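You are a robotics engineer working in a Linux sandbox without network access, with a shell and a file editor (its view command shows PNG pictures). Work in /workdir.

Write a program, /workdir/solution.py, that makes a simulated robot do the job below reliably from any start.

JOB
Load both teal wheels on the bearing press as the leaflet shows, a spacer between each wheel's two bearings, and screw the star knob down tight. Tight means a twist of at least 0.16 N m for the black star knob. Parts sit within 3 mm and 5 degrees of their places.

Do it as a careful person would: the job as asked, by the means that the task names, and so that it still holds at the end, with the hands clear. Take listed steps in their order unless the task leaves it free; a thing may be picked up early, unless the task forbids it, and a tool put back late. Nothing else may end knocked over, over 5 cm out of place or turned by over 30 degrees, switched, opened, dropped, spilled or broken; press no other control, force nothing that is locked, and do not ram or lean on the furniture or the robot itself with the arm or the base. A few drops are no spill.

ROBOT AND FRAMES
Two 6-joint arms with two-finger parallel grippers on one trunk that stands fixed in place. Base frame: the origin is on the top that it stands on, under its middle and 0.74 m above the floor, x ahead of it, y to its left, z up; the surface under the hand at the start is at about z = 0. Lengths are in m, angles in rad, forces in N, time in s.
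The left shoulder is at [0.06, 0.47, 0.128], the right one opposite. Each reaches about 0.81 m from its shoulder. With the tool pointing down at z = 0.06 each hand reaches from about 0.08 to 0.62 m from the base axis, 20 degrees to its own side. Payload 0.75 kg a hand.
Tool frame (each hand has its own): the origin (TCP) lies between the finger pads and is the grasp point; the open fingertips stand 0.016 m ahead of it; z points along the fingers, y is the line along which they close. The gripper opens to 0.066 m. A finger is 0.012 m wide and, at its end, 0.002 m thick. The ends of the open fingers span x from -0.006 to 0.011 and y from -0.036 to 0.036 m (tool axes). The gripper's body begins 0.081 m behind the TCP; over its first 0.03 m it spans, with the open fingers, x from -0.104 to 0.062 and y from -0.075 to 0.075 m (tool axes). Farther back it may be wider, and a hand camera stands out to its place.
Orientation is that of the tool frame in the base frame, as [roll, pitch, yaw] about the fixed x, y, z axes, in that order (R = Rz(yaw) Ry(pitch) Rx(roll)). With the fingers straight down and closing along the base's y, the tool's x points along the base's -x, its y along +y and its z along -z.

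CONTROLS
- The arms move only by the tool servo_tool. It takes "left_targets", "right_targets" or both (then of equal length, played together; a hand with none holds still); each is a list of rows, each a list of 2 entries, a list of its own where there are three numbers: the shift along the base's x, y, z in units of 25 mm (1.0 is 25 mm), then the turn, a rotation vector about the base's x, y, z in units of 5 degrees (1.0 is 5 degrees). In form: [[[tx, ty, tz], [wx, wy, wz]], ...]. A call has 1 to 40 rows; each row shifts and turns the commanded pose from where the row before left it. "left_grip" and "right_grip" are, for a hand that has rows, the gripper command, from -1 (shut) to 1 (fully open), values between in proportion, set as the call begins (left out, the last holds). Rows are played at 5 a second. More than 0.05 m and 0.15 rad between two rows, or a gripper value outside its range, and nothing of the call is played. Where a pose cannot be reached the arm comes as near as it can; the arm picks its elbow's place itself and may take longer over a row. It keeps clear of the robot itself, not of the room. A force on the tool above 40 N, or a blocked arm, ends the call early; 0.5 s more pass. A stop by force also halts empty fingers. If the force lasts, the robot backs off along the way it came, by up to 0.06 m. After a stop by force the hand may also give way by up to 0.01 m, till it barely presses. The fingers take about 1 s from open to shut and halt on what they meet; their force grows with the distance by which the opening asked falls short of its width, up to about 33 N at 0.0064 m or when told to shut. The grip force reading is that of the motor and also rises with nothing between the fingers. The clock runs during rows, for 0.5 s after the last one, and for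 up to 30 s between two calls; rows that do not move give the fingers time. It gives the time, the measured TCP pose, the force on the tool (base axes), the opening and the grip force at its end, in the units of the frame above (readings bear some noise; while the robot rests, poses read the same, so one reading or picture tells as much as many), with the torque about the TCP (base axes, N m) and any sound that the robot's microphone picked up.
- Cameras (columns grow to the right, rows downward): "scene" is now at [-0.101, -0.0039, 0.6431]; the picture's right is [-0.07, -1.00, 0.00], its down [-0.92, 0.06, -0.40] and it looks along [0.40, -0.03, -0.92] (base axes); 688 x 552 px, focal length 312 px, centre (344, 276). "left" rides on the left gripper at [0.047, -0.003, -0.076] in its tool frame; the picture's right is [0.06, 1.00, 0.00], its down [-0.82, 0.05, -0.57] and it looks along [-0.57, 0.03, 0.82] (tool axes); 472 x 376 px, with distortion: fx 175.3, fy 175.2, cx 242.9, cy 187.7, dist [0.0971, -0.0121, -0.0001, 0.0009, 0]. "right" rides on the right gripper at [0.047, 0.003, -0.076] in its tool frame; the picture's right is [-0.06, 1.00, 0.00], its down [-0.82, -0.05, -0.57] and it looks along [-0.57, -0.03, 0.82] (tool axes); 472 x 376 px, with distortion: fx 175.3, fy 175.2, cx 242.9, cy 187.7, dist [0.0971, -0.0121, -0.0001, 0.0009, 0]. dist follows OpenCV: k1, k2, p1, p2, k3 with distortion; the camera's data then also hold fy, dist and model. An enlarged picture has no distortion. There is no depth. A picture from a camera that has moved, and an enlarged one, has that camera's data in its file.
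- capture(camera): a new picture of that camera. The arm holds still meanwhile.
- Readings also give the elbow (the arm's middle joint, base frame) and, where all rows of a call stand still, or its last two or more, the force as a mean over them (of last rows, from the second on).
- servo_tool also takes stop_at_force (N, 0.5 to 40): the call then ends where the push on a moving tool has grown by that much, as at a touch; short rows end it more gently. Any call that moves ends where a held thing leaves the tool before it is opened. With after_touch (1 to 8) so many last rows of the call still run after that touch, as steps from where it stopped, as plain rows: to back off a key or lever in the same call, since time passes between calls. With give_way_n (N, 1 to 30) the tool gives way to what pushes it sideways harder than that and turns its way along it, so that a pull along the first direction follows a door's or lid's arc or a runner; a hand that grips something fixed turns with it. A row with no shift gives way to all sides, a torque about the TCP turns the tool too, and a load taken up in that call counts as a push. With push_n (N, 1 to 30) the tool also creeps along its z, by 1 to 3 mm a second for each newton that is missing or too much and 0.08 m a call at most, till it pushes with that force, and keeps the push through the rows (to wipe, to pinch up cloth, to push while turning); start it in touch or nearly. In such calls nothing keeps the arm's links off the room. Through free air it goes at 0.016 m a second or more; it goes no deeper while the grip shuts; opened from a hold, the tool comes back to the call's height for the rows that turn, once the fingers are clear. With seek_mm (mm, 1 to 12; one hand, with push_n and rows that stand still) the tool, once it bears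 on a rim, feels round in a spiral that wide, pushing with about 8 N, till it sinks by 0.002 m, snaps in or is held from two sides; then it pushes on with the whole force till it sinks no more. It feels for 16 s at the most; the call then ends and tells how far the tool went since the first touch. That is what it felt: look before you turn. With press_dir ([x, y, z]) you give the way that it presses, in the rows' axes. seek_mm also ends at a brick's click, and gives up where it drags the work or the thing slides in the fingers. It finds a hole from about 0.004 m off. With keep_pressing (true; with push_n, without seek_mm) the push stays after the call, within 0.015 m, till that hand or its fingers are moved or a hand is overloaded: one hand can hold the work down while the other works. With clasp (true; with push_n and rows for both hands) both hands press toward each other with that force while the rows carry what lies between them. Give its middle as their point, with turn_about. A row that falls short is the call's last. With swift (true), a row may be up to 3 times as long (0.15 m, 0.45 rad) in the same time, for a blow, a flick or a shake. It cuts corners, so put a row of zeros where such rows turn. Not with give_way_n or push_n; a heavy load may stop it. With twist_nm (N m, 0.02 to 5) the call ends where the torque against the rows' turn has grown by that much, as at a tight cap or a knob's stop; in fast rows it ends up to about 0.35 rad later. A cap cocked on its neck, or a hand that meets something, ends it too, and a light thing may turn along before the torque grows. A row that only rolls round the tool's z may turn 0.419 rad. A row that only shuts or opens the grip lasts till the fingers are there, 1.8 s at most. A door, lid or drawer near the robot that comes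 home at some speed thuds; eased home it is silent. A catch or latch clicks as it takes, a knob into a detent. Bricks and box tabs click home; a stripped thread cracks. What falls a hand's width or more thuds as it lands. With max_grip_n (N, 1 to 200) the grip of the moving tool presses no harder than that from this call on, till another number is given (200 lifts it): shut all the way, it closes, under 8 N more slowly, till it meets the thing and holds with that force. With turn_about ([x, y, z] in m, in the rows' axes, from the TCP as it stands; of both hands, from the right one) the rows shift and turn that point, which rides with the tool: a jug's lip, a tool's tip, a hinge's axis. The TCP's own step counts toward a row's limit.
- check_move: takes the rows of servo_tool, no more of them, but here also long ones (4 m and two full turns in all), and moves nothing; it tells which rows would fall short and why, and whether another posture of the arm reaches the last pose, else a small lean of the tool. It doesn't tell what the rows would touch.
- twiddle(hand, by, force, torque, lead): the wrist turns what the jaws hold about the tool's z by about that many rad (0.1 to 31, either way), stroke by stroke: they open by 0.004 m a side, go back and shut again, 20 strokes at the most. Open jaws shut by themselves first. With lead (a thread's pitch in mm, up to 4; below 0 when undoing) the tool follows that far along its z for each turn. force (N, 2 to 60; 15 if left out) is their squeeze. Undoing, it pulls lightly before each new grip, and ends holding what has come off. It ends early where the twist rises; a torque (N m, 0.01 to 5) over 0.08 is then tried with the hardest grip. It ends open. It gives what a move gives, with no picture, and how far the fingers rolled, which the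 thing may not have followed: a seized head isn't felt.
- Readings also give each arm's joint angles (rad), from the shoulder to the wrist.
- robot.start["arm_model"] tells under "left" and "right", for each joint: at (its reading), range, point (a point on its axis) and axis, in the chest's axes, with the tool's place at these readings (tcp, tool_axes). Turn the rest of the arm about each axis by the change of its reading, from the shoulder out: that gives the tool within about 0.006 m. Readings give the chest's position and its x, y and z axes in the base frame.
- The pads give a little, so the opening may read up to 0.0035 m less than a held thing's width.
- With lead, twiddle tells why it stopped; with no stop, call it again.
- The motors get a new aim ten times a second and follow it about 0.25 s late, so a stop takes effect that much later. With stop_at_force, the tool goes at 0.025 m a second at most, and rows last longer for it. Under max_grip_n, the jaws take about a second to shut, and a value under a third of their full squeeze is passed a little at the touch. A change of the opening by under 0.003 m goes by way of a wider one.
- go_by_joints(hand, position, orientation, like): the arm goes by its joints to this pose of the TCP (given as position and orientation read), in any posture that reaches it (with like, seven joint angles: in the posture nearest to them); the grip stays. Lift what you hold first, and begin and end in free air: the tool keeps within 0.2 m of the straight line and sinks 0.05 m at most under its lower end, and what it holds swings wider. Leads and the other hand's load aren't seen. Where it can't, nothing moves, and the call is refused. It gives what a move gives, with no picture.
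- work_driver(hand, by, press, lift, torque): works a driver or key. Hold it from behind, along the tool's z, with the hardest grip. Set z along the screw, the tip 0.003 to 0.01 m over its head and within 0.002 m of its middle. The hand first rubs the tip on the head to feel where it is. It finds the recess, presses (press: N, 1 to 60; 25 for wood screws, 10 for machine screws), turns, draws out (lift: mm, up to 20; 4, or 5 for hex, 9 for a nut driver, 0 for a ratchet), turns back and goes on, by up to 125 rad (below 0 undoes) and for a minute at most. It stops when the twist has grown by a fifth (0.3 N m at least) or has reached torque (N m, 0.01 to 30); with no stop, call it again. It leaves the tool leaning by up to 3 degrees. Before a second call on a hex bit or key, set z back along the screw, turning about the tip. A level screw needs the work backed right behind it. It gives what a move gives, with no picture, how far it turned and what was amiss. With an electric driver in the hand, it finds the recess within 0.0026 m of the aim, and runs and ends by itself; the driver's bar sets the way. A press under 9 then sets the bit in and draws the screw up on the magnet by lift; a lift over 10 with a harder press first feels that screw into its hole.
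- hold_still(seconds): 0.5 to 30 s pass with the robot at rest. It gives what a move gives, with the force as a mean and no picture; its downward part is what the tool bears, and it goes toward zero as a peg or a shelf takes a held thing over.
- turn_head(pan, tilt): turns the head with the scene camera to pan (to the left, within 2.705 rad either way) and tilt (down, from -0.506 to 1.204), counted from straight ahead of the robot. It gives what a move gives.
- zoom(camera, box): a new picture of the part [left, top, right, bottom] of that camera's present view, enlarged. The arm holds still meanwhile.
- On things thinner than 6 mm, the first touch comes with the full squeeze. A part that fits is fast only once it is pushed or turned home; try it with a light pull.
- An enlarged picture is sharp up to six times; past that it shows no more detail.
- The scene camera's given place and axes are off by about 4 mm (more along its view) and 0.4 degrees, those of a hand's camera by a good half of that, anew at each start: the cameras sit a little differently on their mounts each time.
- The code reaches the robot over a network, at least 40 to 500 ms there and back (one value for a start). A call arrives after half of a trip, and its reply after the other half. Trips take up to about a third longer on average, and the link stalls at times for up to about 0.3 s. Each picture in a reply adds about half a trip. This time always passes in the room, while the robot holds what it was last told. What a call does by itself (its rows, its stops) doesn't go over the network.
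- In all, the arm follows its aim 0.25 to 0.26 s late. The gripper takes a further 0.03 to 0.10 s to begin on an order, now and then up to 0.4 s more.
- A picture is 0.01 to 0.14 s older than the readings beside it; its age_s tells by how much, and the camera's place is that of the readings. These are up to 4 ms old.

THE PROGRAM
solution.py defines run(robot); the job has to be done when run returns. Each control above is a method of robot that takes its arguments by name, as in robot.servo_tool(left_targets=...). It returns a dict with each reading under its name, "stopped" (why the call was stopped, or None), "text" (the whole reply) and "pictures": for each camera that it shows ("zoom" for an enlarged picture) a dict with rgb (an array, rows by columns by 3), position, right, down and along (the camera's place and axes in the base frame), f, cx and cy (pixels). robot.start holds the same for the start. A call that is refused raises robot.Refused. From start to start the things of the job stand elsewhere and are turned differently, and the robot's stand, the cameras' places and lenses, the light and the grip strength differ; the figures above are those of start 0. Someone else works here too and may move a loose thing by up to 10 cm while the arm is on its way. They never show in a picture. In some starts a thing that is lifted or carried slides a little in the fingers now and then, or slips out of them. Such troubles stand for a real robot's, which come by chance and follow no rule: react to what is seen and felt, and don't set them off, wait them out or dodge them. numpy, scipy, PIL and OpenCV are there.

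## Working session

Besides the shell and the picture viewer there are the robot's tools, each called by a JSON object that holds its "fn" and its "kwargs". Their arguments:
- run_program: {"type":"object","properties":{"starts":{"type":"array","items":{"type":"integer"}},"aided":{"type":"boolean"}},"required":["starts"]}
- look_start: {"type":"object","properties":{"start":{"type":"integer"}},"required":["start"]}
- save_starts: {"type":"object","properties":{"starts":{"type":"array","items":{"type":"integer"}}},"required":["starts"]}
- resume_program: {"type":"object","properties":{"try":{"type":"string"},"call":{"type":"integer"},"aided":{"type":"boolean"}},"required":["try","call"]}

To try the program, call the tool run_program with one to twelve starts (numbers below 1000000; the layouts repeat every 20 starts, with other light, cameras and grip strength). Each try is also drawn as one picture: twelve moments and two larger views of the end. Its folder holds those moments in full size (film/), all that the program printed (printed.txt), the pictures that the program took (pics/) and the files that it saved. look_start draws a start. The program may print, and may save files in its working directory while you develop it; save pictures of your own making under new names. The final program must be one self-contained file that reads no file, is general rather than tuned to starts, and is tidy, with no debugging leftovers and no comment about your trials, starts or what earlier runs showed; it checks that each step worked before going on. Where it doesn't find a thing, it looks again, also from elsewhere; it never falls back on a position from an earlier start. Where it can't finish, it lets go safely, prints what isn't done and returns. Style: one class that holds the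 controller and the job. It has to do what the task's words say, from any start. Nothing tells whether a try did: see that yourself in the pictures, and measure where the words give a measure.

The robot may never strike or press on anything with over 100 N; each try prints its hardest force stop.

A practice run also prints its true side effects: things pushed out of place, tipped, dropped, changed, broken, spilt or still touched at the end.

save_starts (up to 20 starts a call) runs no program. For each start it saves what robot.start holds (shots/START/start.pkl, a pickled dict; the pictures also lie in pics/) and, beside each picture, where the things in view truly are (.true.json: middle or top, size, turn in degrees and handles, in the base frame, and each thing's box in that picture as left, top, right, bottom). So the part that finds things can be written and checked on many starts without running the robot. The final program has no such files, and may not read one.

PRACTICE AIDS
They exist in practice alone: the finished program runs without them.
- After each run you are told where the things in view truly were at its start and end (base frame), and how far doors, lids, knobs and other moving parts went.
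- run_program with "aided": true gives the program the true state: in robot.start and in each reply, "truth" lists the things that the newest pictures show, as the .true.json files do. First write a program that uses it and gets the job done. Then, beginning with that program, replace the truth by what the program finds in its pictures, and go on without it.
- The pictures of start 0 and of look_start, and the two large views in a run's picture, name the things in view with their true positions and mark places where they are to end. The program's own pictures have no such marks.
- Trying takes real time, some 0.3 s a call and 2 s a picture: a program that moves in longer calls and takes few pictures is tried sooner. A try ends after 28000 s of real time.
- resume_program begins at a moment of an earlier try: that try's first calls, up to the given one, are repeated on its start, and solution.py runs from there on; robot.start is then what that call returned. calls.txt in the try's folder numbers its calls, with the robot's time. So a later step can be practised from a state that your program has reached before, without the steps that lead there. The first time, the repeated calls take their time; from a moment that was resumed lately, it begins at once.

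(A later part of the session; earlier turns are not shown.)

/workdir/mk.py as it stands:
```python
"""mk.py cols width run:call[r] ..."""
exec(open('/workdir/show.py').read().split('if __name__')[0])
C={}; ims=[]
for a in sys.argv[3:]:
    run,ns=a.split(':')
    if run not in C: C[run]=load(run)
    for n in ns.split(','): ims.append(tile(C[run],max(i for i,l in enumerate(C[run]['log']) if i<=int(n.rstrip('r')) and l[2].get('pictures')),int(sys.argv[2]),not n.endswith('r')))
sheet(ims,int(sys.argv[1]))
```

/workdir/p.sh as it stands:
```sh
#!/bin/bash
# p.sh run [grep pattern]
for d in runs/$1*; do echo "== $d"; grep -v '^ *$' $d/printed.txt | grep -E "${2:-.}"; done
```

{"fn": "run_program", "kwargs": {"starts": [190,199,183,186]}}

```text
start 190: the program ran to its end; ended at 2118 s after 996 calls; force stops 0; side effects: none; picture: runs/036_start190/film.png
truly, at the start (base frame, m): bearing press middle [0.301, 0.03, 0.071], turned -90.0 degrees; blue sealed bearing middle [0.256, 0.16, 0.026], turned -90.0 degrees; bearing spacer middle [0.256, 0.28, 0.027], turned -90.0 degrees; teal stunt wheel middle [0.381, 0.24, 0.042], turned -90.0 degrees; blue sealed bearing middle [0.256, 0.22, 0.026], turned -90.0 degrees; red press drift middle [0.165, 0.247, 0.007], turned -23.0 degrees; blue sealed bearing middle [0.256, -0.1, 0.026], turned -90.0 degrees; bearing spacer middle [0.256, -0.22, 0.027], turned -90.0 degrees; teal stunt wheel middle [0.381, -0.18, 0.042], turned -90.0 degrees; blue sealed bearing middle [0.256, -0.16, 0.026], turned -90.0 degrees; red press drift middle [0.16, -0.054, 0.007], turned -71.0 degrees; black star knob middle [0.331, -0.29, 0.026], turned -90.0 degrees; wheel press kit board middle [0.361, 0.03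, 0.018], turned -90.0 degrees; wheel press leaflet middle [0.632, 0.018, 0.133], turned -89.0 degrees
truly, at the end (base frame, m): bearing press middle [0.301, 0.03, 0.071], turned -90.0 degrees; blue sealed bearing middle [0.301, 0.03, 0.083], turned -61.0 degrees; bearing spacer middle [0.301, 0.03, 0.054], turned -103.0 degrees; teal stunt wheel middle [0.301, 0.03, 0.054], turned -122.0 degrees; blue sealed bearing middle [0.301, 0.03, 0.045], turned -100.0 degrees; red press drift middle [0.301, 0.03, 0.073], turned 103.0 degrees; blue sealed bearing middle [0.301, 0.03, 0.1], turned -90.0 degrees; bearing spacer middle [0.301, 0.03, 0.092], turned -108.0 degrees; teal stunt wheel middle [0.301, 0.03, 0.092], turned 147.0 degrees; blue sealed bearing middle [0.301, 0.03, 0.062], turned -36.0 degrees; red press drift middle [0.301, 0.03, 0.111], turned 4.0 degrees; black star knob middle [0.301, 0.03, 0.127], turned 173.0 degrees; threadlock dropper middle [0.376, -0.51, 0.039], turned 90.0 degrees; grease pot middle [0.276, -0.505, 0.023], turned -100.0 degrees; lube dropper middle [0.376, 0.56, 0.039], turned 90.0 degrees; purple stunt peg middle [0.466, -0.51, 0.025], turned 90.0 degrees
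s]   end/face 0.314427 0.20338432
Both wheels are loaded and the knob is tight.
[996 2118s] END 11

start 199: the program ran to its end; ended at 1844 s after 850 calls; force stops 0; side effects: none; picture: runs/036_start199/film.png
truly, at the start (base frame, m): bearing press middle [0.29, 0.028, 0.071], turned -90.0 degrees; blue sealed bearing middle [0.244, 0.158, 0.026], turned -90.0 degrees; bearing spacer middle [0.243, 0.278, 0.027], turned -90.0 degrees; teal stunt wheel middle [0.368, 0.238, 0.042], turned -90.0 degrees; blue sealed bearing middle [0.244, 0.218, 0.026], turned -90.0 degrees; red press drift middle [0.227, 0.434, 0.019], turned -100.0 degrees; blue sealed bearing middle [0.245, -0.102, 0.026], turned -90.0 degrees; bearing spacer middle [0.246, -0.222, 0.027], turned -90.0 degrees; teal stunt wheel middle [0.371, -0.182, 0.042], turned -90.0 degrees; blue sealed bearing middle [0.246, -0.162, 0.026], turned -90.0 degrees; red press drift middle [0.243, -0.351, 0.019], turned -127.0 degrees; black star knob middle [0.322, -0.292, 0.026], turned -90.0 degrees; wheel press kit board middle [0.35, 0.028, 0.018], turned -90.0 degrees; wheel press leaflet middle [0.626, 0.032, 0.133], turned -90.0 degrees
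truly, at the end (base frame, m): bearing press middle [0.291, 0.028, 0.071], turned -88.0 degrees; blue sealed bearing middle [0.291, 0.028, 0.083], turned -95.0 degrees; bearing spacer middle [0.291, 0.028, 0.054], turned 120.0 degrees; teal stunt wheel middle [0.291, 0.029, 0.054], turned -121.0 degrees; blue sealed bearing middle [0.291, 0.028, 0.045], turned -99.0 degrees; red press drift middle [0.291, 0.028, 0.111], turned 134.0 degrees; blue sealed bearing middle [0.291, 0.028, 0.1], turned -11.0 degrees; teal stunt wheel middle [0.291, 0.028, 0.092], turned -31.0 degrees; blue sealed bearing middle [0.291, 0.028, 0.062], turned -59.0 degrees; red press drift middle [0.291, 0.028, 0.073], turned 49.0 degrees; black star knob middle [0.291, 0.028, 0.127], turned -15.0 degrees; threadlock dropper middle [0.376, -0.51, 0.039], turned 90.0 degrees; grease pot middle [0.276, -0.505, 0.023], turned -100.0 degrees; lube dropper middle [0.376, 0.56, 0.039], turned 90.0 degrees; paste pot middle [0.276, 0.565, 0.021], turned -100.0 degrees; purple stunt peg middle [0.466, -0.51, 0.025], turned 90.0 degrees
   end/face 0.30789945 0.18901455
Both wheels are loaded and the knob is tight.
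[850 1844s] END 11

start 183: the program ran to its end; ended at 1573 s after 745 calls; force stops 0; side effects: none; picture: runs/036_start183/film.png
truly, at the start (base frame, m): bearing press middle [0.251, -0.02, 0.071], turned -90.0 degrees; blue sealed bearing middle [0.206, 0.11, 0.026], turned -90.0 degrees; bearing spacer middle [0.206, 0.23, 0.027], turned -90.0 degrees; teal stunt wheel middle [0.331, 0.19, 0.042], turned -90.0 degrees; blue sealed bearing middle [0.206, 0.17, 0.026], turned -90.0 degrees; red press drift middle [0.135, 0.233, 0.007], turned -53.0 degrees; blue sealed bearing middle [0.206, -0.15, 0.026], turned -90.0 degrees; bearing spacer middle [0.206, -0.27, 0.027], turned -90.0 degrees; teal stunt wheel middle [0.331, -0.23, 0.042], turned -90.0 degrees; blue sealed bearing middle [0.206, -0.21, 0.026], turned -90.0 degrees; red press drift middle [0.139, -0.305, 0.013], turned 144.0 degrees; black star knob middle [0.281, -0.34, 0.026], turned -90.0 degrees; wheel press kit board middle [0.311, -0.02, 0.018], turned -90.0 degrees; wheel press leaflet middle [0.576, -0.02, 0.133], turned -90.0 degrees
truly, at the end (base frame, m): bearing press middle [0.251, -0.02, 0.071], turned -90.0 degrees; blue sealed bearing middle [0.251, -0.02, 0.1], turned 162.0 degrees; bearing spacer middle [0.251, -0.02, 0.092], turned -95.0 degrees; teal stunt wheel middle [0.251, -0.02, 0.092], turned -131.0 degrees; blue sealed bearing middle [0.251, -0.02, 0.062], turned -96.0 degrees; red press drift middle [0.251, -0.02, 0.073], turned -100.0 degrees; blue sealed bearing middle [0.251, -0.02, 0.083], turned -90.0 degrees; teal stunt wheel middle [0.251, -0.02, 0.054], turned -51.0 degrees; blue sealed bearing middle [0.251, -0.02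, 0.045], turned -6.0 degrees; red press drift middle [0.251, -0.02, 0.111], turned 116.0 degrees; black star knob middle [0.251, -0.02, 0.127], turned -14.0 degrees; lube dropper middle [0.326, 0.51, 0.039], turned 90.0 degrees; teal stunt peg middle [0.416, 0.51, 0.025], turned 90.0 degrees; threadlock dropper middle [0.326, -0.56, 0.039], turned 90.0 degrees; paste pot middle [0.226, 0.515, 0.021], turned -100.0 degrees; purple stunt peg middle [0.416, -0.56, 0.025], turned 90.0 degrees
   end/face 0.81348324 0.23030454
Both wheels are loaded and the knob is tight.
[745 1573s] END 11

start 186: the program ran to its end; ended at 1375 s after 649 calls; force stops 0; side effects: none; picture: runs/036_start186/film.png
truly, at the start (base frame, m): bearing press middle [0.237, -0.016, 0.071], turned -91.0 degrees; blue sealed bearing middle [0.195, 0.115, 0.026], turned -91.0 degrees; bearing spacer middle [0.197, 0.235, 0.027], turned -91.0 degrees; teal stunt wheel middle [0.321, 0.192, 0.042], turned -91.0 degrees; blue sealed bearing middle [0.196, 0.175, 0.026], turned -91.0 degrees; red press drift middle [0.282, 0.359, 0.019], turned -142.0 degrees; blue sealed bearing middle [0.19, -0.145, 0.026], turned -91.0 degrees; bearing spacer middle [0.187, -0.265, 0.027], turned -91.0 degrees; teal stunt wheel middle [0.313, -0.228, 0.042], turned -91.0 degrees; blue sealed bearing middle [0.189, -0.205, 0.026], turned -91.0 degrees; red press drift middle [0.131, 0.0, 0.015], turned -69.0 degrees; black star knob middle [0.261, -0.337, 0.026], turned -91.0 degrees; wheel press kit board middle [0.297, -0.017, 0.018], turned -91.0 degrees; wheel press leaflet middle [0.579, -0.021, 0.133], turned -89.0 degrees
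truly, at the end (base frame, m): bearing press middle [0.237, -0.016, 0.071], turned -91.0 degrees; blue sealed bearing middle [0.237, -0.016, 0.1], turned -88.0 degrees; bearing spacer middle [0.237, -0.016, 0.092], turned -87.0 degrees; teal stunt wheel middle [0.237, -0.016, 0.092], turned -132.0 degrees; blue sealed bearing middle [0.237, -0.016, 0.062], turned -96.0 degrees; red press drift middle [0.237, -0.016, 0.073], turned 132.0 degrees; blue sealed bearing middle [0.237, -0.016, 0.083], turned -90.0 degrees; teal stunt wheel middle [0.237, -0.017, 0.054], turned -28.0 degrees; blue sealed bearing middle [0.237, -0.016, 0.045], turned -118.0 degrees; red press drift middle [0.237, -0.016, 0.111], turned 180.0 degrees; black star knob middle [0.237, -0.016, 0.127], turned -12.0 degrees; lube dropper middle [0.326, 0.51, 0.039], turned 90.0 degrees; teal stunt peg middle [0.416, 0.51, 0.025], turned 90.0 degrees; threadlock dropper middle [0.326, -0.56, 0.039], turned 90.0 degrees; paste pot middle [0.226, 0.515, 0.021], turned -100.0 degrees; purple stunt peg middle [0.416, -0.56, 0.025], turned 90.0 degrees
s]   end/face 0.6584136 0.2039214
Both wheels are loaded and the knob is tight.
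[649 1375s] END 11
```

```bash
cd /workdir; ./p.sh 036 'TROUBLE|SET DOWN|FOUND|release at (1[5-9]|[2-9][0-9])|entered [-0-4]\.|end/face' | cut -c1-130
```

```text
== runs/036_start183
[47 88s] SET DOWN [110. 120.   7.] lean 27
[111 224s] SET DOWN [235. 120.  22.] lean 27
[169 333s] SET DOWN [385. -90.  36.] lean 24
[219 436s] SET DOWN [285. 330.  19.] lean 27
[283 551s] SET DOWN [185. 360.  26.] lean 27
[342 660s] SET DOWN [335.  30.  19.] lean 27
[400 780s] SET DOWN [235. 330.  22.] lean 27
[455 874s] SET DOWN [385. 360.  36.] lean 26
[519 974s] SET DOWN [260. 270.  19.] lean 27
[577 1080s] SET DOWN [385.  60.  26.] lean 27
[601 1149s] TROUBLE the drift didn't come up
[666 1270s] TROUBLE there is no place to set the knob down
[692 1368s]   end/face 0.028068515 0.21959127
[744 1567s]   end/face 0.81348324 0.23030454
== runs/036_start186
[45 83s] SET DOWN [235. 120.  19.] lean 27
[99 187s] SET DOWN [360.   0.  22.] lean 27
[159 299s] TROUBLE there is no place to set the wheel down
[199 376s] SET DOWN [260. 300.  19.] lean 27
[250 466s] SET DOWN [185. 360.  26.] lean 27
[302 560s] SET DOWN [335. -60.  19.] lean 27
[357 679s] SET DOWN [235. 270.  22.] lean 27
[407 762s] SET DOWN [385. 360.  36.] lean 23
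[454 837s] SET DOWN [310. 300.  19.] lean 27
[514 947s] SET DOWN [385.  60.  26.] lean 27
[566 1070s] TROUBLE there is no place to set the knob down
[594 1168s]   end/face 0.03819904 0.1931176
[648 1369s]   end/face 0.6584136 0.2039214
== runs/036_start190
[51 96s] SET DOWN [160. 300.   7.] lean 27
[102 184s] SET DOWN [135. 270.  10.] lean 27
[166 295s] SET DOWN [110. 150.  24.] lean 25
[237 417s] SET DOWN [160.  30.   7.] lean 27
[307 559s] SET DOWN [310. 330.  26.] lean 27
[370 674s] SET DOWN [110. 210.   7.] lean 27
[385 703s] TROUBLE the bearing doesn't show where it should be
[455 821s] SET DOWN [160. 120.  10.] lean 27
[475 868s] TROUBLE the fingers didn't get down beside the spacer
[500 914s] TROUBLE the fingers didn't get down beside the spacer
[532 987s] TROUBLE the fingers didn't get down beside the spacer
[565 1048s] TROUBLE the fingers didn't get down beside the spacer
[601 1129s] TROUBLE the fingers didn't get down beside the spacer
[635 1182s] SET DOWN [235. 270.  22.] lean 27
[699 1290s] SET DOWN [110.  30.  24.] lean 22
[782 1479s] SET DOWN [ 135. -120.    7.] lean 27
[830 1586s] SET DOWN [110. 150.  14.] lean 22
[893 1742s] SET DOWN [110. -30.  16.] lean 27
[937 1897s]   end/face 0.12191478 0.18448551
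[992 2101s]   end/face 0.314427 0.20338432
== runs/036_start199
[58 112s] SET DOWN [285. 330.  19.] lean 27
[117 216s] SET DOWN [135. 270.  10.] lean 27
[130 244s] TROUBLE the spacer doesn't show where it should be
[156 290s] TROUBLE the spacer doesn't show where it should be
[168 302s] SET DOWN [135. 240.  10.] lean 27
[229 420s] SET DOWN [110. 150.  24.] lean 26
[286 524s] SET DOWN [135. -90.   7.] lean 27
[343 645s] SET DOWN [110.  90.  14.] lean 24
[405 793s] SET DOWN [285. 330.  19.] lean 27
[466 904s] SET DOWN [160.  30.  10.] lean 27
[509 999s] entered 2.6 aim [-0.32  0.62]
[529 1035s] release at 33.6 2
[557 1082s] TROUBLE there is no place to set the wheel down
[597 1154s] SET DOWN [110. 120.   7.] lean 27
[671 1312s] SET DOWN [285. 330.  26.] lean 27
[737 1433s] SET DOWN [135. -30.  16.] lean 27
[791 1616s]   end/face 0.124378644 0.18267204
[846 1828s]   end/face 0.30789945 0.18901455
```

```bash
cd /workdir && ./p.sh 036_start190 | sed -n '/^\[370 /,/^\[410 /p;/^\[455 /,/^\[650 /p' | grep -v survey | cut -c1-140; ./p.sh 036_start199 | sed -n '/^\[117 /,/^\[200 /p' | grep -v survey | cut -c1-140;  ./p.sh 036_start183 | sed -n '/^\[577 /,/^\[630 /p' | grep -v survey | cut -c1-140
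```

```text
[370 674s] SET DOWN [110. 210.   7.] lean 27
  [373] STOP servo_tool stopped in row 10 (left hand): the force on the tool changed by as muc
[375 688s] --- bearing left [110. 210.   7.] tilt [ 0. -0.]
[379 694s]   examine bearing [109.98 212.27   5.83] tilt [-0.54 -0.75] 1.00
[380 694s]   az -35 False
Step 6: the bearing doesn't show where it should be.
[385 703s] TROUBLE the bearing doesn't show where it should be
[394 709s] --- bearing left [ 50.4 172.2  29. ] tilt [0. 0.]
[398 726s]   examine bearing [ 60.63 196.62   6.14] tilt [-0.21 -0.08] 1.00
[399 726s]   az -48 False
  [410] STOP servo_tool stopped in row 7 (left hand): the force on the tool changed by as much
[410 746s]   down [0.81 1.22 1.76]
[455 821s] SET DOWN [160. 120.  10.] lean 27
  [459] STOP servo_tool stopped in row 12 (right hand): the force on the tool changed by as mu
[461 843s] --- spacer left [160. 120.  10.] tilt [-0. -0.]
[466 854s]   examine spacer [159.01 135.     5.29] tilt [0.99 0.6 ] 0.65
[466 854s]   spacer on peg False size says -2.2
[467 854s]   az -45 False
  [474] STOP servo_tool stopped in row 7 (left hand): the force on the tool changed by as much
[475 868s]   down [-0.68 -0.02  3.64]
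Step 7: the fingers didn't get down beside the spacer.
[475 868s] TROUBLE the fingers didn't get down beside the spacer
[484 874s] --- spacer left [146. 114.  32.] tilt [0. 0.]
[491 900s]   examine spacer [155.39 126.1   12.53] tilt [-0.37  0.91] 0.80
[491 900s]   spacer on peg False size says 5.1
[492 900s]   az 267 False
  [499] STOP servo_tool stopped in row 7 (left hand): the force on the tool changed by as much
[500 914s]   down [-0.27 -0.24  6.53]
Step 7: the fingers didn't get down beside the spacer.
[500 914s] TROUBLE the fingers didn't get down beside the spacer
[512 930s] --- spacer right [146. 114.  32.] tilt [0. 0.]
[519 959s]   examine spacer [160.21 124.75   9.39] tilt [-0.01  0.6 ] 0.60
[519 959s]   spacer on peg False size says 2.8
[527 980s]   examine spacer [158.74 121.2    5.27] tilt [0.36 0.49] 0.66
[527 980s]   spacer on peg False size says -1.3
[528 980s]   az 428 False
  [531] STOP servo_tool stopped in row 7 (right hand): the force on the tool changed by as muc
[532 987s]   down [0.12 0.04 5.61]
Step 7: the fingers didn't get down beside the spacer.
[532 987s] TROUBLE the fingers didn't get down beside the spacer
[541 995s] --- spacer left [146. 114.  32.] tilt [0. 0.]
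[548 1019s]   examine spacer [154.61 121.31  16.55] tilt [0.82 1.69] 0.86
[548 1019s]   spacer on peg False size says 9.1
[549 1019s]   az 222 False
  [564] STOP servo_tool stopped in row 7 (left hand): the force on the tool changed by as much
[565 1048s]   down [ 0.08 -0.69  9.55]
Step 7: the fingers didn't get down beside the spacer.
[565 1048s] TROUBLE the fingers didn't get down beside the spacer
[576 1062s] --- spacer right [146. 114.  32.] tilt [0. 0.]
[583 1090s]   examine spacer [160.01 124.74   9.31] tilt [-0.    0.61] 0.60
[583 1090s]   spacer on peg False size says 2.7
[591 1113s]   examine spacer [158.71 121.25   5.79] tilt [-0.1   0.67] 0.70
[591 1113s]   spacer on peg False size says -0.8
[592 1113s]   az 428 False
  [600] STOP servo_tool stopped in row 7 (right hand): the force on the tool changed by as muc
[601 1129s]   down [-0.58  1.53  5.46]
Step 7: the fingers didn't get down beside the spacer.
[601 1129s] TROUBLE the fingers didn't get down beside the spacer
[610 1137s] --- spacer left [146. 114.  32.] tilt [0. 0.]
[614 1152s]   examine spacer [157.8  135.24   7.08] tilt [0.68 3.63] 0.91
[614 1152s]   spacer on peg False size says -0.4
[619 1159s]   examine spacer [155.64 137.82   7.53] tilt [0.04 5.46] 0.80
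[619 1159s]   spacer on peg False size says 0.1
[620 1159s]   az -3 False
  [629] STOP servo_tool stopped in row 7 (left hand): the force on the tool changed by as much
[629 1175s]   down [0.19 0.07 3.32]
[632 1179s] held [-1.55  0.1   2.94] [-0.04 -0.27] 11.6
[635 1182s] SET DOWN [235. 270.  22.] lean 27
  [638] STOP servo_tool stopped in row 14 (left hand): the force on the tool changed by as muc
[640 1196s] --- spacer left [235. 270.  22.] tilt [ 0. -0.]
[644 1202s]   examine spacer [231.23 267.24  19.78] tilt [-0.76  2.31] 0.70
[644 1202s]   spacer on peg False size says 12.3
[645 1202s]   az -20 False
  [650] STOP servo_tool stopped in row 7 (left hand): the force on the tool changed by as much
[650 1210s]   down [-0.17  0.01  3.03]
[117 216s] SET DOWN [135. 270.  10.] lean 27
  [120] STOP servo_tool stopped in row 14 (left hand): the force on the tool changed by as muc
[122 232s] --- spacer left [135. 270.  10.] tilt [ 0. -0.]
[126 238s]   examine spacer [136.52 264.28   7.52] tilt [2.33 0.24] 0.64
[126 238s]   spacer on peg False size says -5.0
[127 238s]   az -11 False
Step 2: the spacer doesn't show where it should be.
[130 244s] TROUBLE the spacer doesn't show where it should be
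[139 250s] --- spacer left [ 99.  355.5  32. ] tilt [0. 0.]
[145 273s]   examine spacer [108.43 359.84   4.68] tilt [0.5  2.66] 0.61
[145 273s]   spacer on peg False size says -7.9
[146 273s]   az 107 False
[153 286s]   down [-0.16 -2.2   0.46]
Step 2: the spacer doesn't show where it should be.
[156 290s] TROUBLE the spacer doesn't show where it should be
[168 302s] SET DOWN [135. 240.  10.] lean 27
  [171] STOP servo_tool stopped in row 8 (left hand): the force on the tool changed by as much
[173 326s] --- spacer left [135. 240.  10.] tilt [0. 0.]
[177 332s]   examine spacer [126.65 240.61   8.15] tilt [0.83 0.5 ] 0.71
[177 332s]   spacer on peg False size says -4.4
[178 332s]   az -28 False
[185 344s]   down [ 0.22 -1.09  0.99]
[188 349s] held [-2.14  0.1   0.03] [ 0.05 -0.01] 11.5
[192 356s]   tip [0.1 0.2] 0.75
[194 359s]   tip [0.3 0.5] 0.52 off part [  0.68  -0.35 -16.45]
[195 362s] entered 12.9 aim [-0.32  0.62]
[196 366s] release at 3.7 0
[201 374s]   tip [-1.  -1.8] 0.74
[202 374s] on rod spacer [-0.67  1.32  5.3 ] 0.60 ray -0.5
[202 374s] --- wheel left [366. 238.  52.] tilt [0. 0.]
[208 386s]   examine wheel [368.34 230.58  53.2 ] tilt [0.98 0.4 ] 0.99
[213 394s]   examine wheel [367.83 230.92  56.2 ] tilt [-1.17 -0.52] 1.00
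[214 394s]   az 358 False
[224 414s]   down [-0.07 -0.42 -0.95]
[227 418s] held [-1.77  0.18 -1.29] [-1.1  -0.09] 31.1
[229 420s] SET DOWN [110. 150.  24.] lean 26
  [232] STOP servo_tool stopped in row 14 (left hand): the force on the tool changed by as muc
[234 435s] --- wheel left [110. 150.  24.] tilt [-0. -0.]
[238 440s]   examine wheel [110.22 144.52  26.  ] tilt [0.39 0.91] 0.99
[239 440s]   az 316 False
[247 455s]   down [-0.38  0.07 -0.73]
[250 459s] held [-1.87  0.31 -1.47] [-1.56 -0.43] 31.0
[255 469s]   tip [-1.3 -1.8] 0.57
[259 474s]   tip [0.9 1. ] 0.88 off part [  1.49   1.43 -31.96]
[263 479s]   tip [0.1 0.3] 0.81 off part [  0.3    0.05 -32.15]
[264 482s] entered 11.7 aim [-0.32  0.62]
[265 486s] release at 1.1 0
[270 494s]   tip [-1.6 -2.2] 0.74
[271 494s] on rod wheel [-0.1   0.55 -1.17] 0.96 ray -2.8
[271 494s] --- bearing right [ 242.4 -167.4   29. ] tilt [0. 0.]
[276 510s]   examine bearing [ 242.41 -158.11   32.67] tilt [ 0.35 -0.13] 1.00
[277 510s]   az 30 False
[281 518s]   down [-0.02  1.58  0.91]
[284 522s] held [-1.23 -0.13  0.36] [-0.02  0.16] 20.8
[286 524s] SET DOWN [135. -90.   7.] lean 27
  [289] STOP servo_tool stopped in row 14 (right hand): the force on the tool changed by as mu
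[291 555s] --- bearing right [135. -90.   7.] tilt [ 0. -0.]
[295 559s]   examine bearing [136.33 -86.18  10.83] tilt [ 0.53 -0.1 ] 1.00
[296 559s]   az 50 False
  [301] STOP servo_tool stopped in row 7 (right hand): the force on the tool changed by as muc
[301 570s]   down [0.49 0.47 1.24]
[304 574s] held [-1.39 -0.14  0.5 ] [ 0.35 -0.11] 20.8
[308 581s]   tip [-0.4  0.4] 0.67
[313 591s]   tip [ 0.5 -2.1] 0.38 off part [  0.12   0.44 -13.54]
[314 594s] entered 10.1 aim [-0.29 -0.64]
[315 597s] release at 11.7 0
[320 604s]   tip [-0.3  1.9] 0.76
[321 604s] on rod bearing [-0.48 -0.06  0.57] 0.80 ray -0.9
[321 604s] --- drift right [ 240.83 -361.37   22.  ] tilt [-1.38  1.4 ]
[329 624s]   examine drift [ 244.75 -346.2    28.96] tilt [6.23 1.  ] 0.98
[330 624s]   az 317 False
[338 638s]   down [-0.31  0.39  2.42]
[341 642s] held [-1.26 -0.06  1.66] [-3.11 -1.65] 28.8
[343 645s] SET DOWN [110.  90.  14.] lean 24
[350 694s] --- drift left [110.  90.  14.] tilt [ 0. -0.]
[357 715s]   examine drift [106.74  82.7   16.7 ] tilt [-0.2  -0.47] 0.88
[358 715s]   az -54 False
[364 726s]   down [-0.08  0.12  0.82]
[367 730s] held [-1.92  0.21  1.05] [-2.07 -2.37] 28.8
[371 737s]   tip [-0.9 -1.2] 0.73
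[376 747s]   tip [0.7 1.1] 0.64 off part [ -0.16   0.52 -22.38]
[378 749s]   tip [ 0.2 -0.1] 0.66 off part [ -0.06  -0.16 -23.14]
[379 753s] entered 12.0 aim [-0.32  0.62]
[380 756s] release at 5.1 0
[385 763s]   tip [-1.7 -2.1] 0.74
[386 763s] on rod drift [-0.78  0.6   1.17] 0.62 ray -2.4
[386 763s] --- bearing left [241.2 156.6  29. ] tilt [0. 0.]
[390 772s]   examine bearing [238.6  150.36  32.06] tilt [-0.3  -0.18] 1.00
[391 772s]   az -31 False
[399 786s]   down [-0.71  0.59 -0.64]
[402 791s] held [ 0.95  0.08 -0.45] [-0.09 -0.05] 20.9
[405 793s] SET DOWN [285. 330.  19.] lean 27
  [408] STOP servo_tool stopped in row 13 (left hand): the force on the tool changed by as muc
[410 809s] --- bearing left [285. 330.  19.] tilt [0. 0.]
[414 815s]   examine bearing [287.06 326.61  21.87] tilt [ 0.19 -0.41] 1.00
[415 815s]   az -3 False
  [422] STOP servo_tool stopped in row 7 (left hand): the force on the tool changed by as much
[422 828s]   down [ 0.05 -1.6   1.18]
[425 832s] held [-1.04  0.1   1.07] [ 0.06 -0.13] 20.6
[429 840s]   tip [-0.8 -1. ] 0.77
[431 842s]   tip [0.6 0.9] 0.68 off part [  0.43   0.42 -14.16]
[436 852s]   tip [-0.3  0.5] 0.65 off part [  0.48   0.41 -14.31]
[440 859s]   tip [ 0.  -0.3] 0.58 off part [  0.17  -0.65 -15.22]
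[441 862s] entered 9.9 aim [-0.32  0.62]
[442 865s] release at 5.8 0
[447 872s]   tip [-1.3 -2.1] 0.75
[448 872s] on rod bearing [-0.5   0.4   0.79] 0.80 ray -1.4
[448 872s] --- spacer right [ 242.  -227.5   32. ] tilt [0. 0.]
[453 885s]   examine spacer [ 244.69 -219.1    35.25] tilt [-4.09  1.92] 0.78
[453 885s]   spacer on peg True size says 21.6
[454 885s]   az 24 False
[461 898s]   down [-0.1   0.87  0.76]
[464 902s] held [-0.41 -0.13  0.65] [-0.24 -0.04] 11.3
[466 904s] SET DOWN [160.  30.  10.] lean 27
  [469] STOP servo_tool stopped in row 14 (right hand): the force on the tool changed by as mu
[471 926s] --- spacer left [160.  30.  10.] tilt [-0.  0.]
[477 941s]   examine spacer [160.42  21.6   12.85] tilt [-2.1   3.73] 0.68
[477 941s]   spacer on peg False size says 0.3
[478 941s]   az -49 False
  [491] STOP servo_tool stopped in row 8 (left hand): the force on the tool changed by as much
[491 966s]   down [-0.95 -0.2   1.34]
[494 970s] held [-1.15  0.1   0.93] [-0.    0.08] 11.4
[499 979s]   tip [-0.4 -0.8] 0.71
[503 987s]   tip [0.6 0.5] 0.36 off part [  0.35   0.99 -17.68]
[508 996s]   tip [ 0.7 -0.2] 0.44 off part [  0.01   0.1  -19.71]
[509 999s] entered 2.6 aim [-0.32  0.62]
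[510 999s]   tip [-2.3  2. ] 0.30 off part [ -2.3   2.  -10. ]
[514 1005s]   tip [-1.2 -0.3] 0.71
[519 1015s]   tip [-0.5  0.6] 0.25 off part [  0.7    0.53 -19.2 ]
[523 1022s]   tip [0.  1.2] 0.29 off part [  1.27  -0.13 -18.07]
[524 1025s] entered 6.4 aim [-1.17  1.3 ]
  [525] STOP servo_tool stopped in row 3 (left hand): the force on the tool changed by as much
  [527] STOP servo_tool stopped in row 3 (left hand): the force on the tool changed by as much
  [529] STOP servo_tool stopped in row 3 (left hand): the force on the tool changed by as much
[529 1035s] release at 33.6 2
[535 1044s]   tip [-0.8 -1.3] 0.74
[536 1044s] on rod spacer [-1.85  1.41  5.41] 0.68 ray -1.9
[536 1044s] --- wheel right [ 368. -188.   52.] tilt [0. 0.]
[542 1057s]   examine wheel [ 372.05 -177.74   56.35] tilt [-1.38  0.3 ] 0.99
[547 1065s]   examine wheel [ 368.82 -177.43   55.67] tilt [ 0.68 -0.09] 1.00
[548 1065s]   az 0 False
[553 1076s]   down [ 0.35 -0.13  0.35]
[556 1080s] held [-1.81 -0.23 -1.03] [-1.41  0.21] 31.0
Step 8: there is no place to set the wheel down.
[557 1082s] TROUBLE there is no place to set the wheel down
[569 1111s]   tip [0. 1.] 0.44
[574 1118s]   tip [-0.6  0. ] 0.42 off part [ -0.34   0.77 -33.42]
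[575 1122s] entered 13.1 aim [-0.29 -0.64]
[576 1124s] release at -0.1 0
[581 1132s]   tip [ 0.5 -0.4] 0.58
[582 1132s] on rod wheel [ 0.05  0.16 -3.25] 0.98 ray -2.8
[582 1132s] --- bearing right [ 241.8 -106.2   29. ] tilt [0. 0.]
[586 1139s]   examine bearing [241.93 -98.08  32.65] tilt [ 0.3 -0.1] 1.00
[587 1139s]   az 35 False
[592 1147s]   down [-0.05  0.93 -0.28]
[595 1152s] held [-0.21 -0.18  1.55] [ 0.25 -0.24] 20.6
[597 1154s] SET DOWN [110. 120.   7.] lean 27
[605 1195s] --- bearing left [110. 120.   7.] tilt [-0.  0.]
[613 1217s]   examine bearing [106.4  113.13  11.  ] tilt [0.09 0.41] 1.00
[614 1217s]   az -53 False
[623 1234s]   down [-0.49  1.33  1.88]
[626 1238s] held [-0.12  0.09  1.65] [-0.06  0.07] 20.8
[630 1246s]   tip [-0.3 -0.6] 0.69
[632 1248s]   tip [0.6 1.2] 0.32 off part [  2.15   0.29 -13.19]
[637 1258s]   tip [0.3 0. ] 0.65 off part [  0.29   0.24 -15.6 ]
[642 1267s]   tip [-0.2  1.2] 0.30 off part [  0.23  -0.73 -15.23]
[646 1275s]   tip [0.1 0. ] 0.29 off part [  1.11  -0.65 -16.52]
[647 1278s] entered 9.9 aim [-1.17  1.3 ]
[648 1279s] release at 11.5 0
[653 1286s]   tip [-1.5 -3. ] 0.64
[654 1286s] on rod bearing [-0.69  0.25  0.17] 0.80 ray -1.9
[654 1286s] --- drift left [227.59 437.78  22.  ] tilt [-1.51 -1.66]
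[661 1300s]   examine drift [228.6  428.59  26.  ] tilt [1.25 0.33] 0.83
[662 1300s]   az 93 False
[665 1305s]   down [ 1.55 -2.02  0.48]
[668 1309s] held [1.12 0.04 1.65] [1.44 1.51] 29.0
[671 1312s] SET DOWN [285. 330.  26.] lean 27
  [676] STOP servo_tool stopped in row 13 (left hand): the force on the tool changed by as muc
[678 1332s] --- drift left [285. 330.  26.] tilt [-0. -0.]
[682 1338s]   examine drift [286.69 328.4   29.31] tilt [-0.79 -0.1 ] 0.89
[683 1338s]   az -3 False
[691 1353s]   down [-0.94 -0.35  0.58]
[694 1357s] held [-0.56  0.12  0.57] [ 2.57 -0.3 ] 28.9
[699 1367s]   tip [-0.8 -2.4] 0.66
[703 1374s]   tip [0.6 1.2] 0.44 off part [  1.57   0.56 -22.67]
[708 1384s]   tip [0.1 0.1] 0.47 off part [  0.71  -1.01 -23.69]
[709 1387s] entered 12.0 aim [-1.17  1.3 ]
[710 1388s] release at 4.2 0
[715 1396s]   tip [-1.3 -1.9] 0.77
[716 1396s] on rod drift [-0.56  0.4   0.09] 0.68 ray -1.8
[716 1396s] --- knob right [ 319.96 -299.92   32.  ] tilt [-1.08  0.3 ]
[722 1409s]   examine knob [ 320.75 -286.62   41.25] tilt [0.75 0.69] 0.70
[723 1409s]   az 330 False
[732 1427s]   down [-0.61 -0.21  0.35]
[735 1431s] held [ 0.43 -0.12 -2.29] [-0.22  0.18] 35.5
[737 1433s] SET DOWN [135. -30.  16.] lean 27
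  [740] STOP servo_tool stopped in row 13 (right hand): the force on the tool changed by as mu
[742 1478s] --- knob left [135. -30.  16.] tilt [0. 0.]
[747 1490s]   examine knob [138.56 -37.29  18.83] tilt [-1.32 -4.29] 0.69
[748 1490s]   az 296 False
[752 1500s]   down [-0.63 -0.76  3.37]
[755 1504s] held [-0.48  0.09  3.89] [0.89 0.32] 34.8
[762 1525s]   tip [0.7 1. ] 0.56
  [766] STOP servo_tool stopped in row 5 (left hand): it sank and bears again, or is held from
[766 1544s] seek [ 0.1 -1.9 -1.6] sunk 3.5 found at [  2.27  -1.79 -12.53]
[771 1550s]   tip [1.  0.7] 0.58
[781 1584s] seek [ 0.2  0.  -1.4] sunk 3.4 found at [ -0.14  -1.9  -12.62]
[791 1616s]   examine knob [289.18  23.02 145.03] tilt [ 1.79 -0.42] 0.62
[791 1616s] knob on rod [ 1.78 -1.32 13.49] 0.62
[791 1616s]   end/face 0.124378644 0.18267204
[796 1637s] stroke 4.17 [3.32 0.28 0.07] [-0.9, 4.0, -4.0] 0.05 33.7
[803 1664s] stroke 4.17 [ 0.82  0.98 -1.8 ] [3.3, -7.2, 9.2] 0.05 34.9
[808 1686s] stroke 4.17 [ 2.92 -0.02  0.43] [1.1, 0.7, 3.4] 0.05 34.3
[813 1709s] stroke 4.18 [ 1.92  0.78 -4.24] [3.6, -6.6, 5.8] 0.03 34.1
[818 1732s] stroke 4.17 [ 2.12  0.68 -0.11] [2.7, -3.3, 7.2] 0.07 35.0
[823 1755s] stroke 4.18 [ 1.62  0.28 -4.98] [4.3, -7.7, 7.0] 0.06 34.9
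[831 1785s] stroke 4.17 [ 0.92  0.48 -3.15] [4.0, -5.9, 7.7] 0.05 34.0
  [837] STOP servo_tool stopped in row 29 (left hand): the torque grew by the amount asked; th
[838 1810s]   twist 0.15 -1.211 free [0.05, 0.05, 0.05, 0.03, 0.07, 0.06, 0.05]
[839 1811s]   twist 0.31 -1.218 free [0.05, 0.05, 0.05, 0.03, 0.07, 0.06, 0.05]
[846 1828s]   examine knob [289.28  22.92 138.37] tilt [0.22 1.86] 0.58
[846 1828s] knob on rod [ 1.88 -1.42  6.82] 0.58
[846 1828s]   end/face 0.30789945 0.18901455
Both wheels are loaded and the knob is tight.
[850 1844s] END 11
[577 1080s] SET DOWN [385.  60.  26.] lean 27
  [583] STOP servo_tool stopped in row 13 (right hand): the force on the tool changed by as mu
[585 1113s] --- drift left [385.  60.  26.] tilt [0. 0.]
[592 1134s]   examine drift [377.68  55.27  33.23] tilt [0.06 0.62] 0.78
[593 1134s]   az 322 False
[599 1144s]   down [-0.2  -1.47  1.44]
  [601] STOP servo_tool stopped in row 8 (left hand): the held thing left the tool; the comman
Step 10: the drift didn't come up.
[601 1149s] TROUBLE the drift didn't come up
[614 1172s]   tip [-1.4 -0.7] 0.63
[615 1172s] on rod drift [-1.99  0.98  3.88] 0.31 ray -2.2
[615 1172s] --- drift left [369.67  62.17  22.  ] tilt [-1.58  0.3 ]
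[621 1188s]   examine drift [379.19  66.73  28.63] tilt [-0.85 -2.01] 0.88
[622 1188s]   az 276 False
[631 1206s]   down [-1.61 -0.5   0.13]
[634 1210s] held [0.46 0.33 0.22] [ 0.25 -3.57] 29.1
[640 1228s]   tip [-0.8 -0.6] 0.64
[642 1231s]   tip [ 0.3 -0.2] 0.46 off part [  0.65  -0.69 -20.46]
[643 1234s] entered 11.9 aim [-0.24  0.66]
[644 1235s] release at 5.4 0
[649 1242s]   tip [-0.8  0. ] 0.76
[650 1242s] on rod drift [-0.38 -0.08 -0.47] 0.69 ray -1.3
[650 1242s] --- knob right [ 274.48 -345.68   32.  ] tilt [-1.01  0.38]
[656 1254s]   examine knob [ 279.19 -335.81   33.98] tilt [ 0.45 -0.55] 0.67
[657 1254s]   az 329 False
[662 1264s]   down [-0.8   0.53  0.27]
[665 1268s] held [ 1.32  0.19 -1.25] [-0.86 -1.02] 35.3
Step 11: there is no place to set the knob down.
[666 1270s] TROUBLE there is no place to set the knob down
[677 1314s]   tip [1.1 3.6] 0.41
[683 1340s] seek [ 0.6  0.5 -1.7] sunk 1.0 found at [  0.77   0.45 -15.01]
[692 1368s]   examine knob [248.97 -15.09 142.22] tilt [1.64 0.88] 0.59
[692 1368s] knob on rod [ 0.94 -0.41 16.42] 0.59
[692 1368s]   end/face 0.028068515 0.21959127
[696 1384s] stroke 4.18 [-1.27 -0.11 -1.42] [-2.1, -4.7, 1.2] 0.04 34.0
[701 1408s] stroke 4.18 [-1.47  0.19  0.21] [-1.7, -6.4, 0.1] 0.07 35.1
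[707 1432s] stroke 4.19 [-2.07  0.09 -1.85] [-1.9, -4.2, 0.4] 0.05 35.0
[712 1455s] stroke 4.18 [-1.67 -0.21 -1.52] [-3.5, -10.7, 0.5] 0.11 34.1
[717 1478s] stroke 4.18 [-1.67  0.19 -2.19] [0.9, -0.3, 6.9] 0.05 35.4
[723 1503s] stroke 4.18 [-1.77  0.09 -2.36] [-1.1, -3.8, 0.5] 0.09 34.8
[728 1526s] stroke 4.18 [-2.17  0.19 -1.23] [3.1, 2.3, 6.0] 0.05 33.9
  [734] STOP servo_tool stopped in row 27 (right hand): the torque grew by the amount asked; t
[735 1550s]   twist -0.1 0.417 free [0.04, 0.07, 0.05, 0.11, 0.05, 0.09, 0.05]
[736 1551s]   twist 0.13 0.419 free [0.04, 0.07, 0.05, 0.11, 0.05, 0.09, 0.05]
[737 1552s]   twist 0.31 0.428 free [0.04, 0.07, 0.05, 0.11, 0.05, 0.09, 0.05]
[744 1567s]   examine knob [248.53 -15.08 135.54] tilt [1.47 2.08] 0.60
[744 1567s] knob on rod [ 0.5  -0.4   9.75] 0.60
[744 1567s]   end/face 0.81348324 0.23030454
Both wheels are loaded and the knob is tight.
[745 1573s] END 11
```

```bash
cd /workdir && python3 mk.py 4 400 036_start190:380,385,465,474,499,630 036_start199:126,130,150,156,166,167
```

```text
(no output)
```

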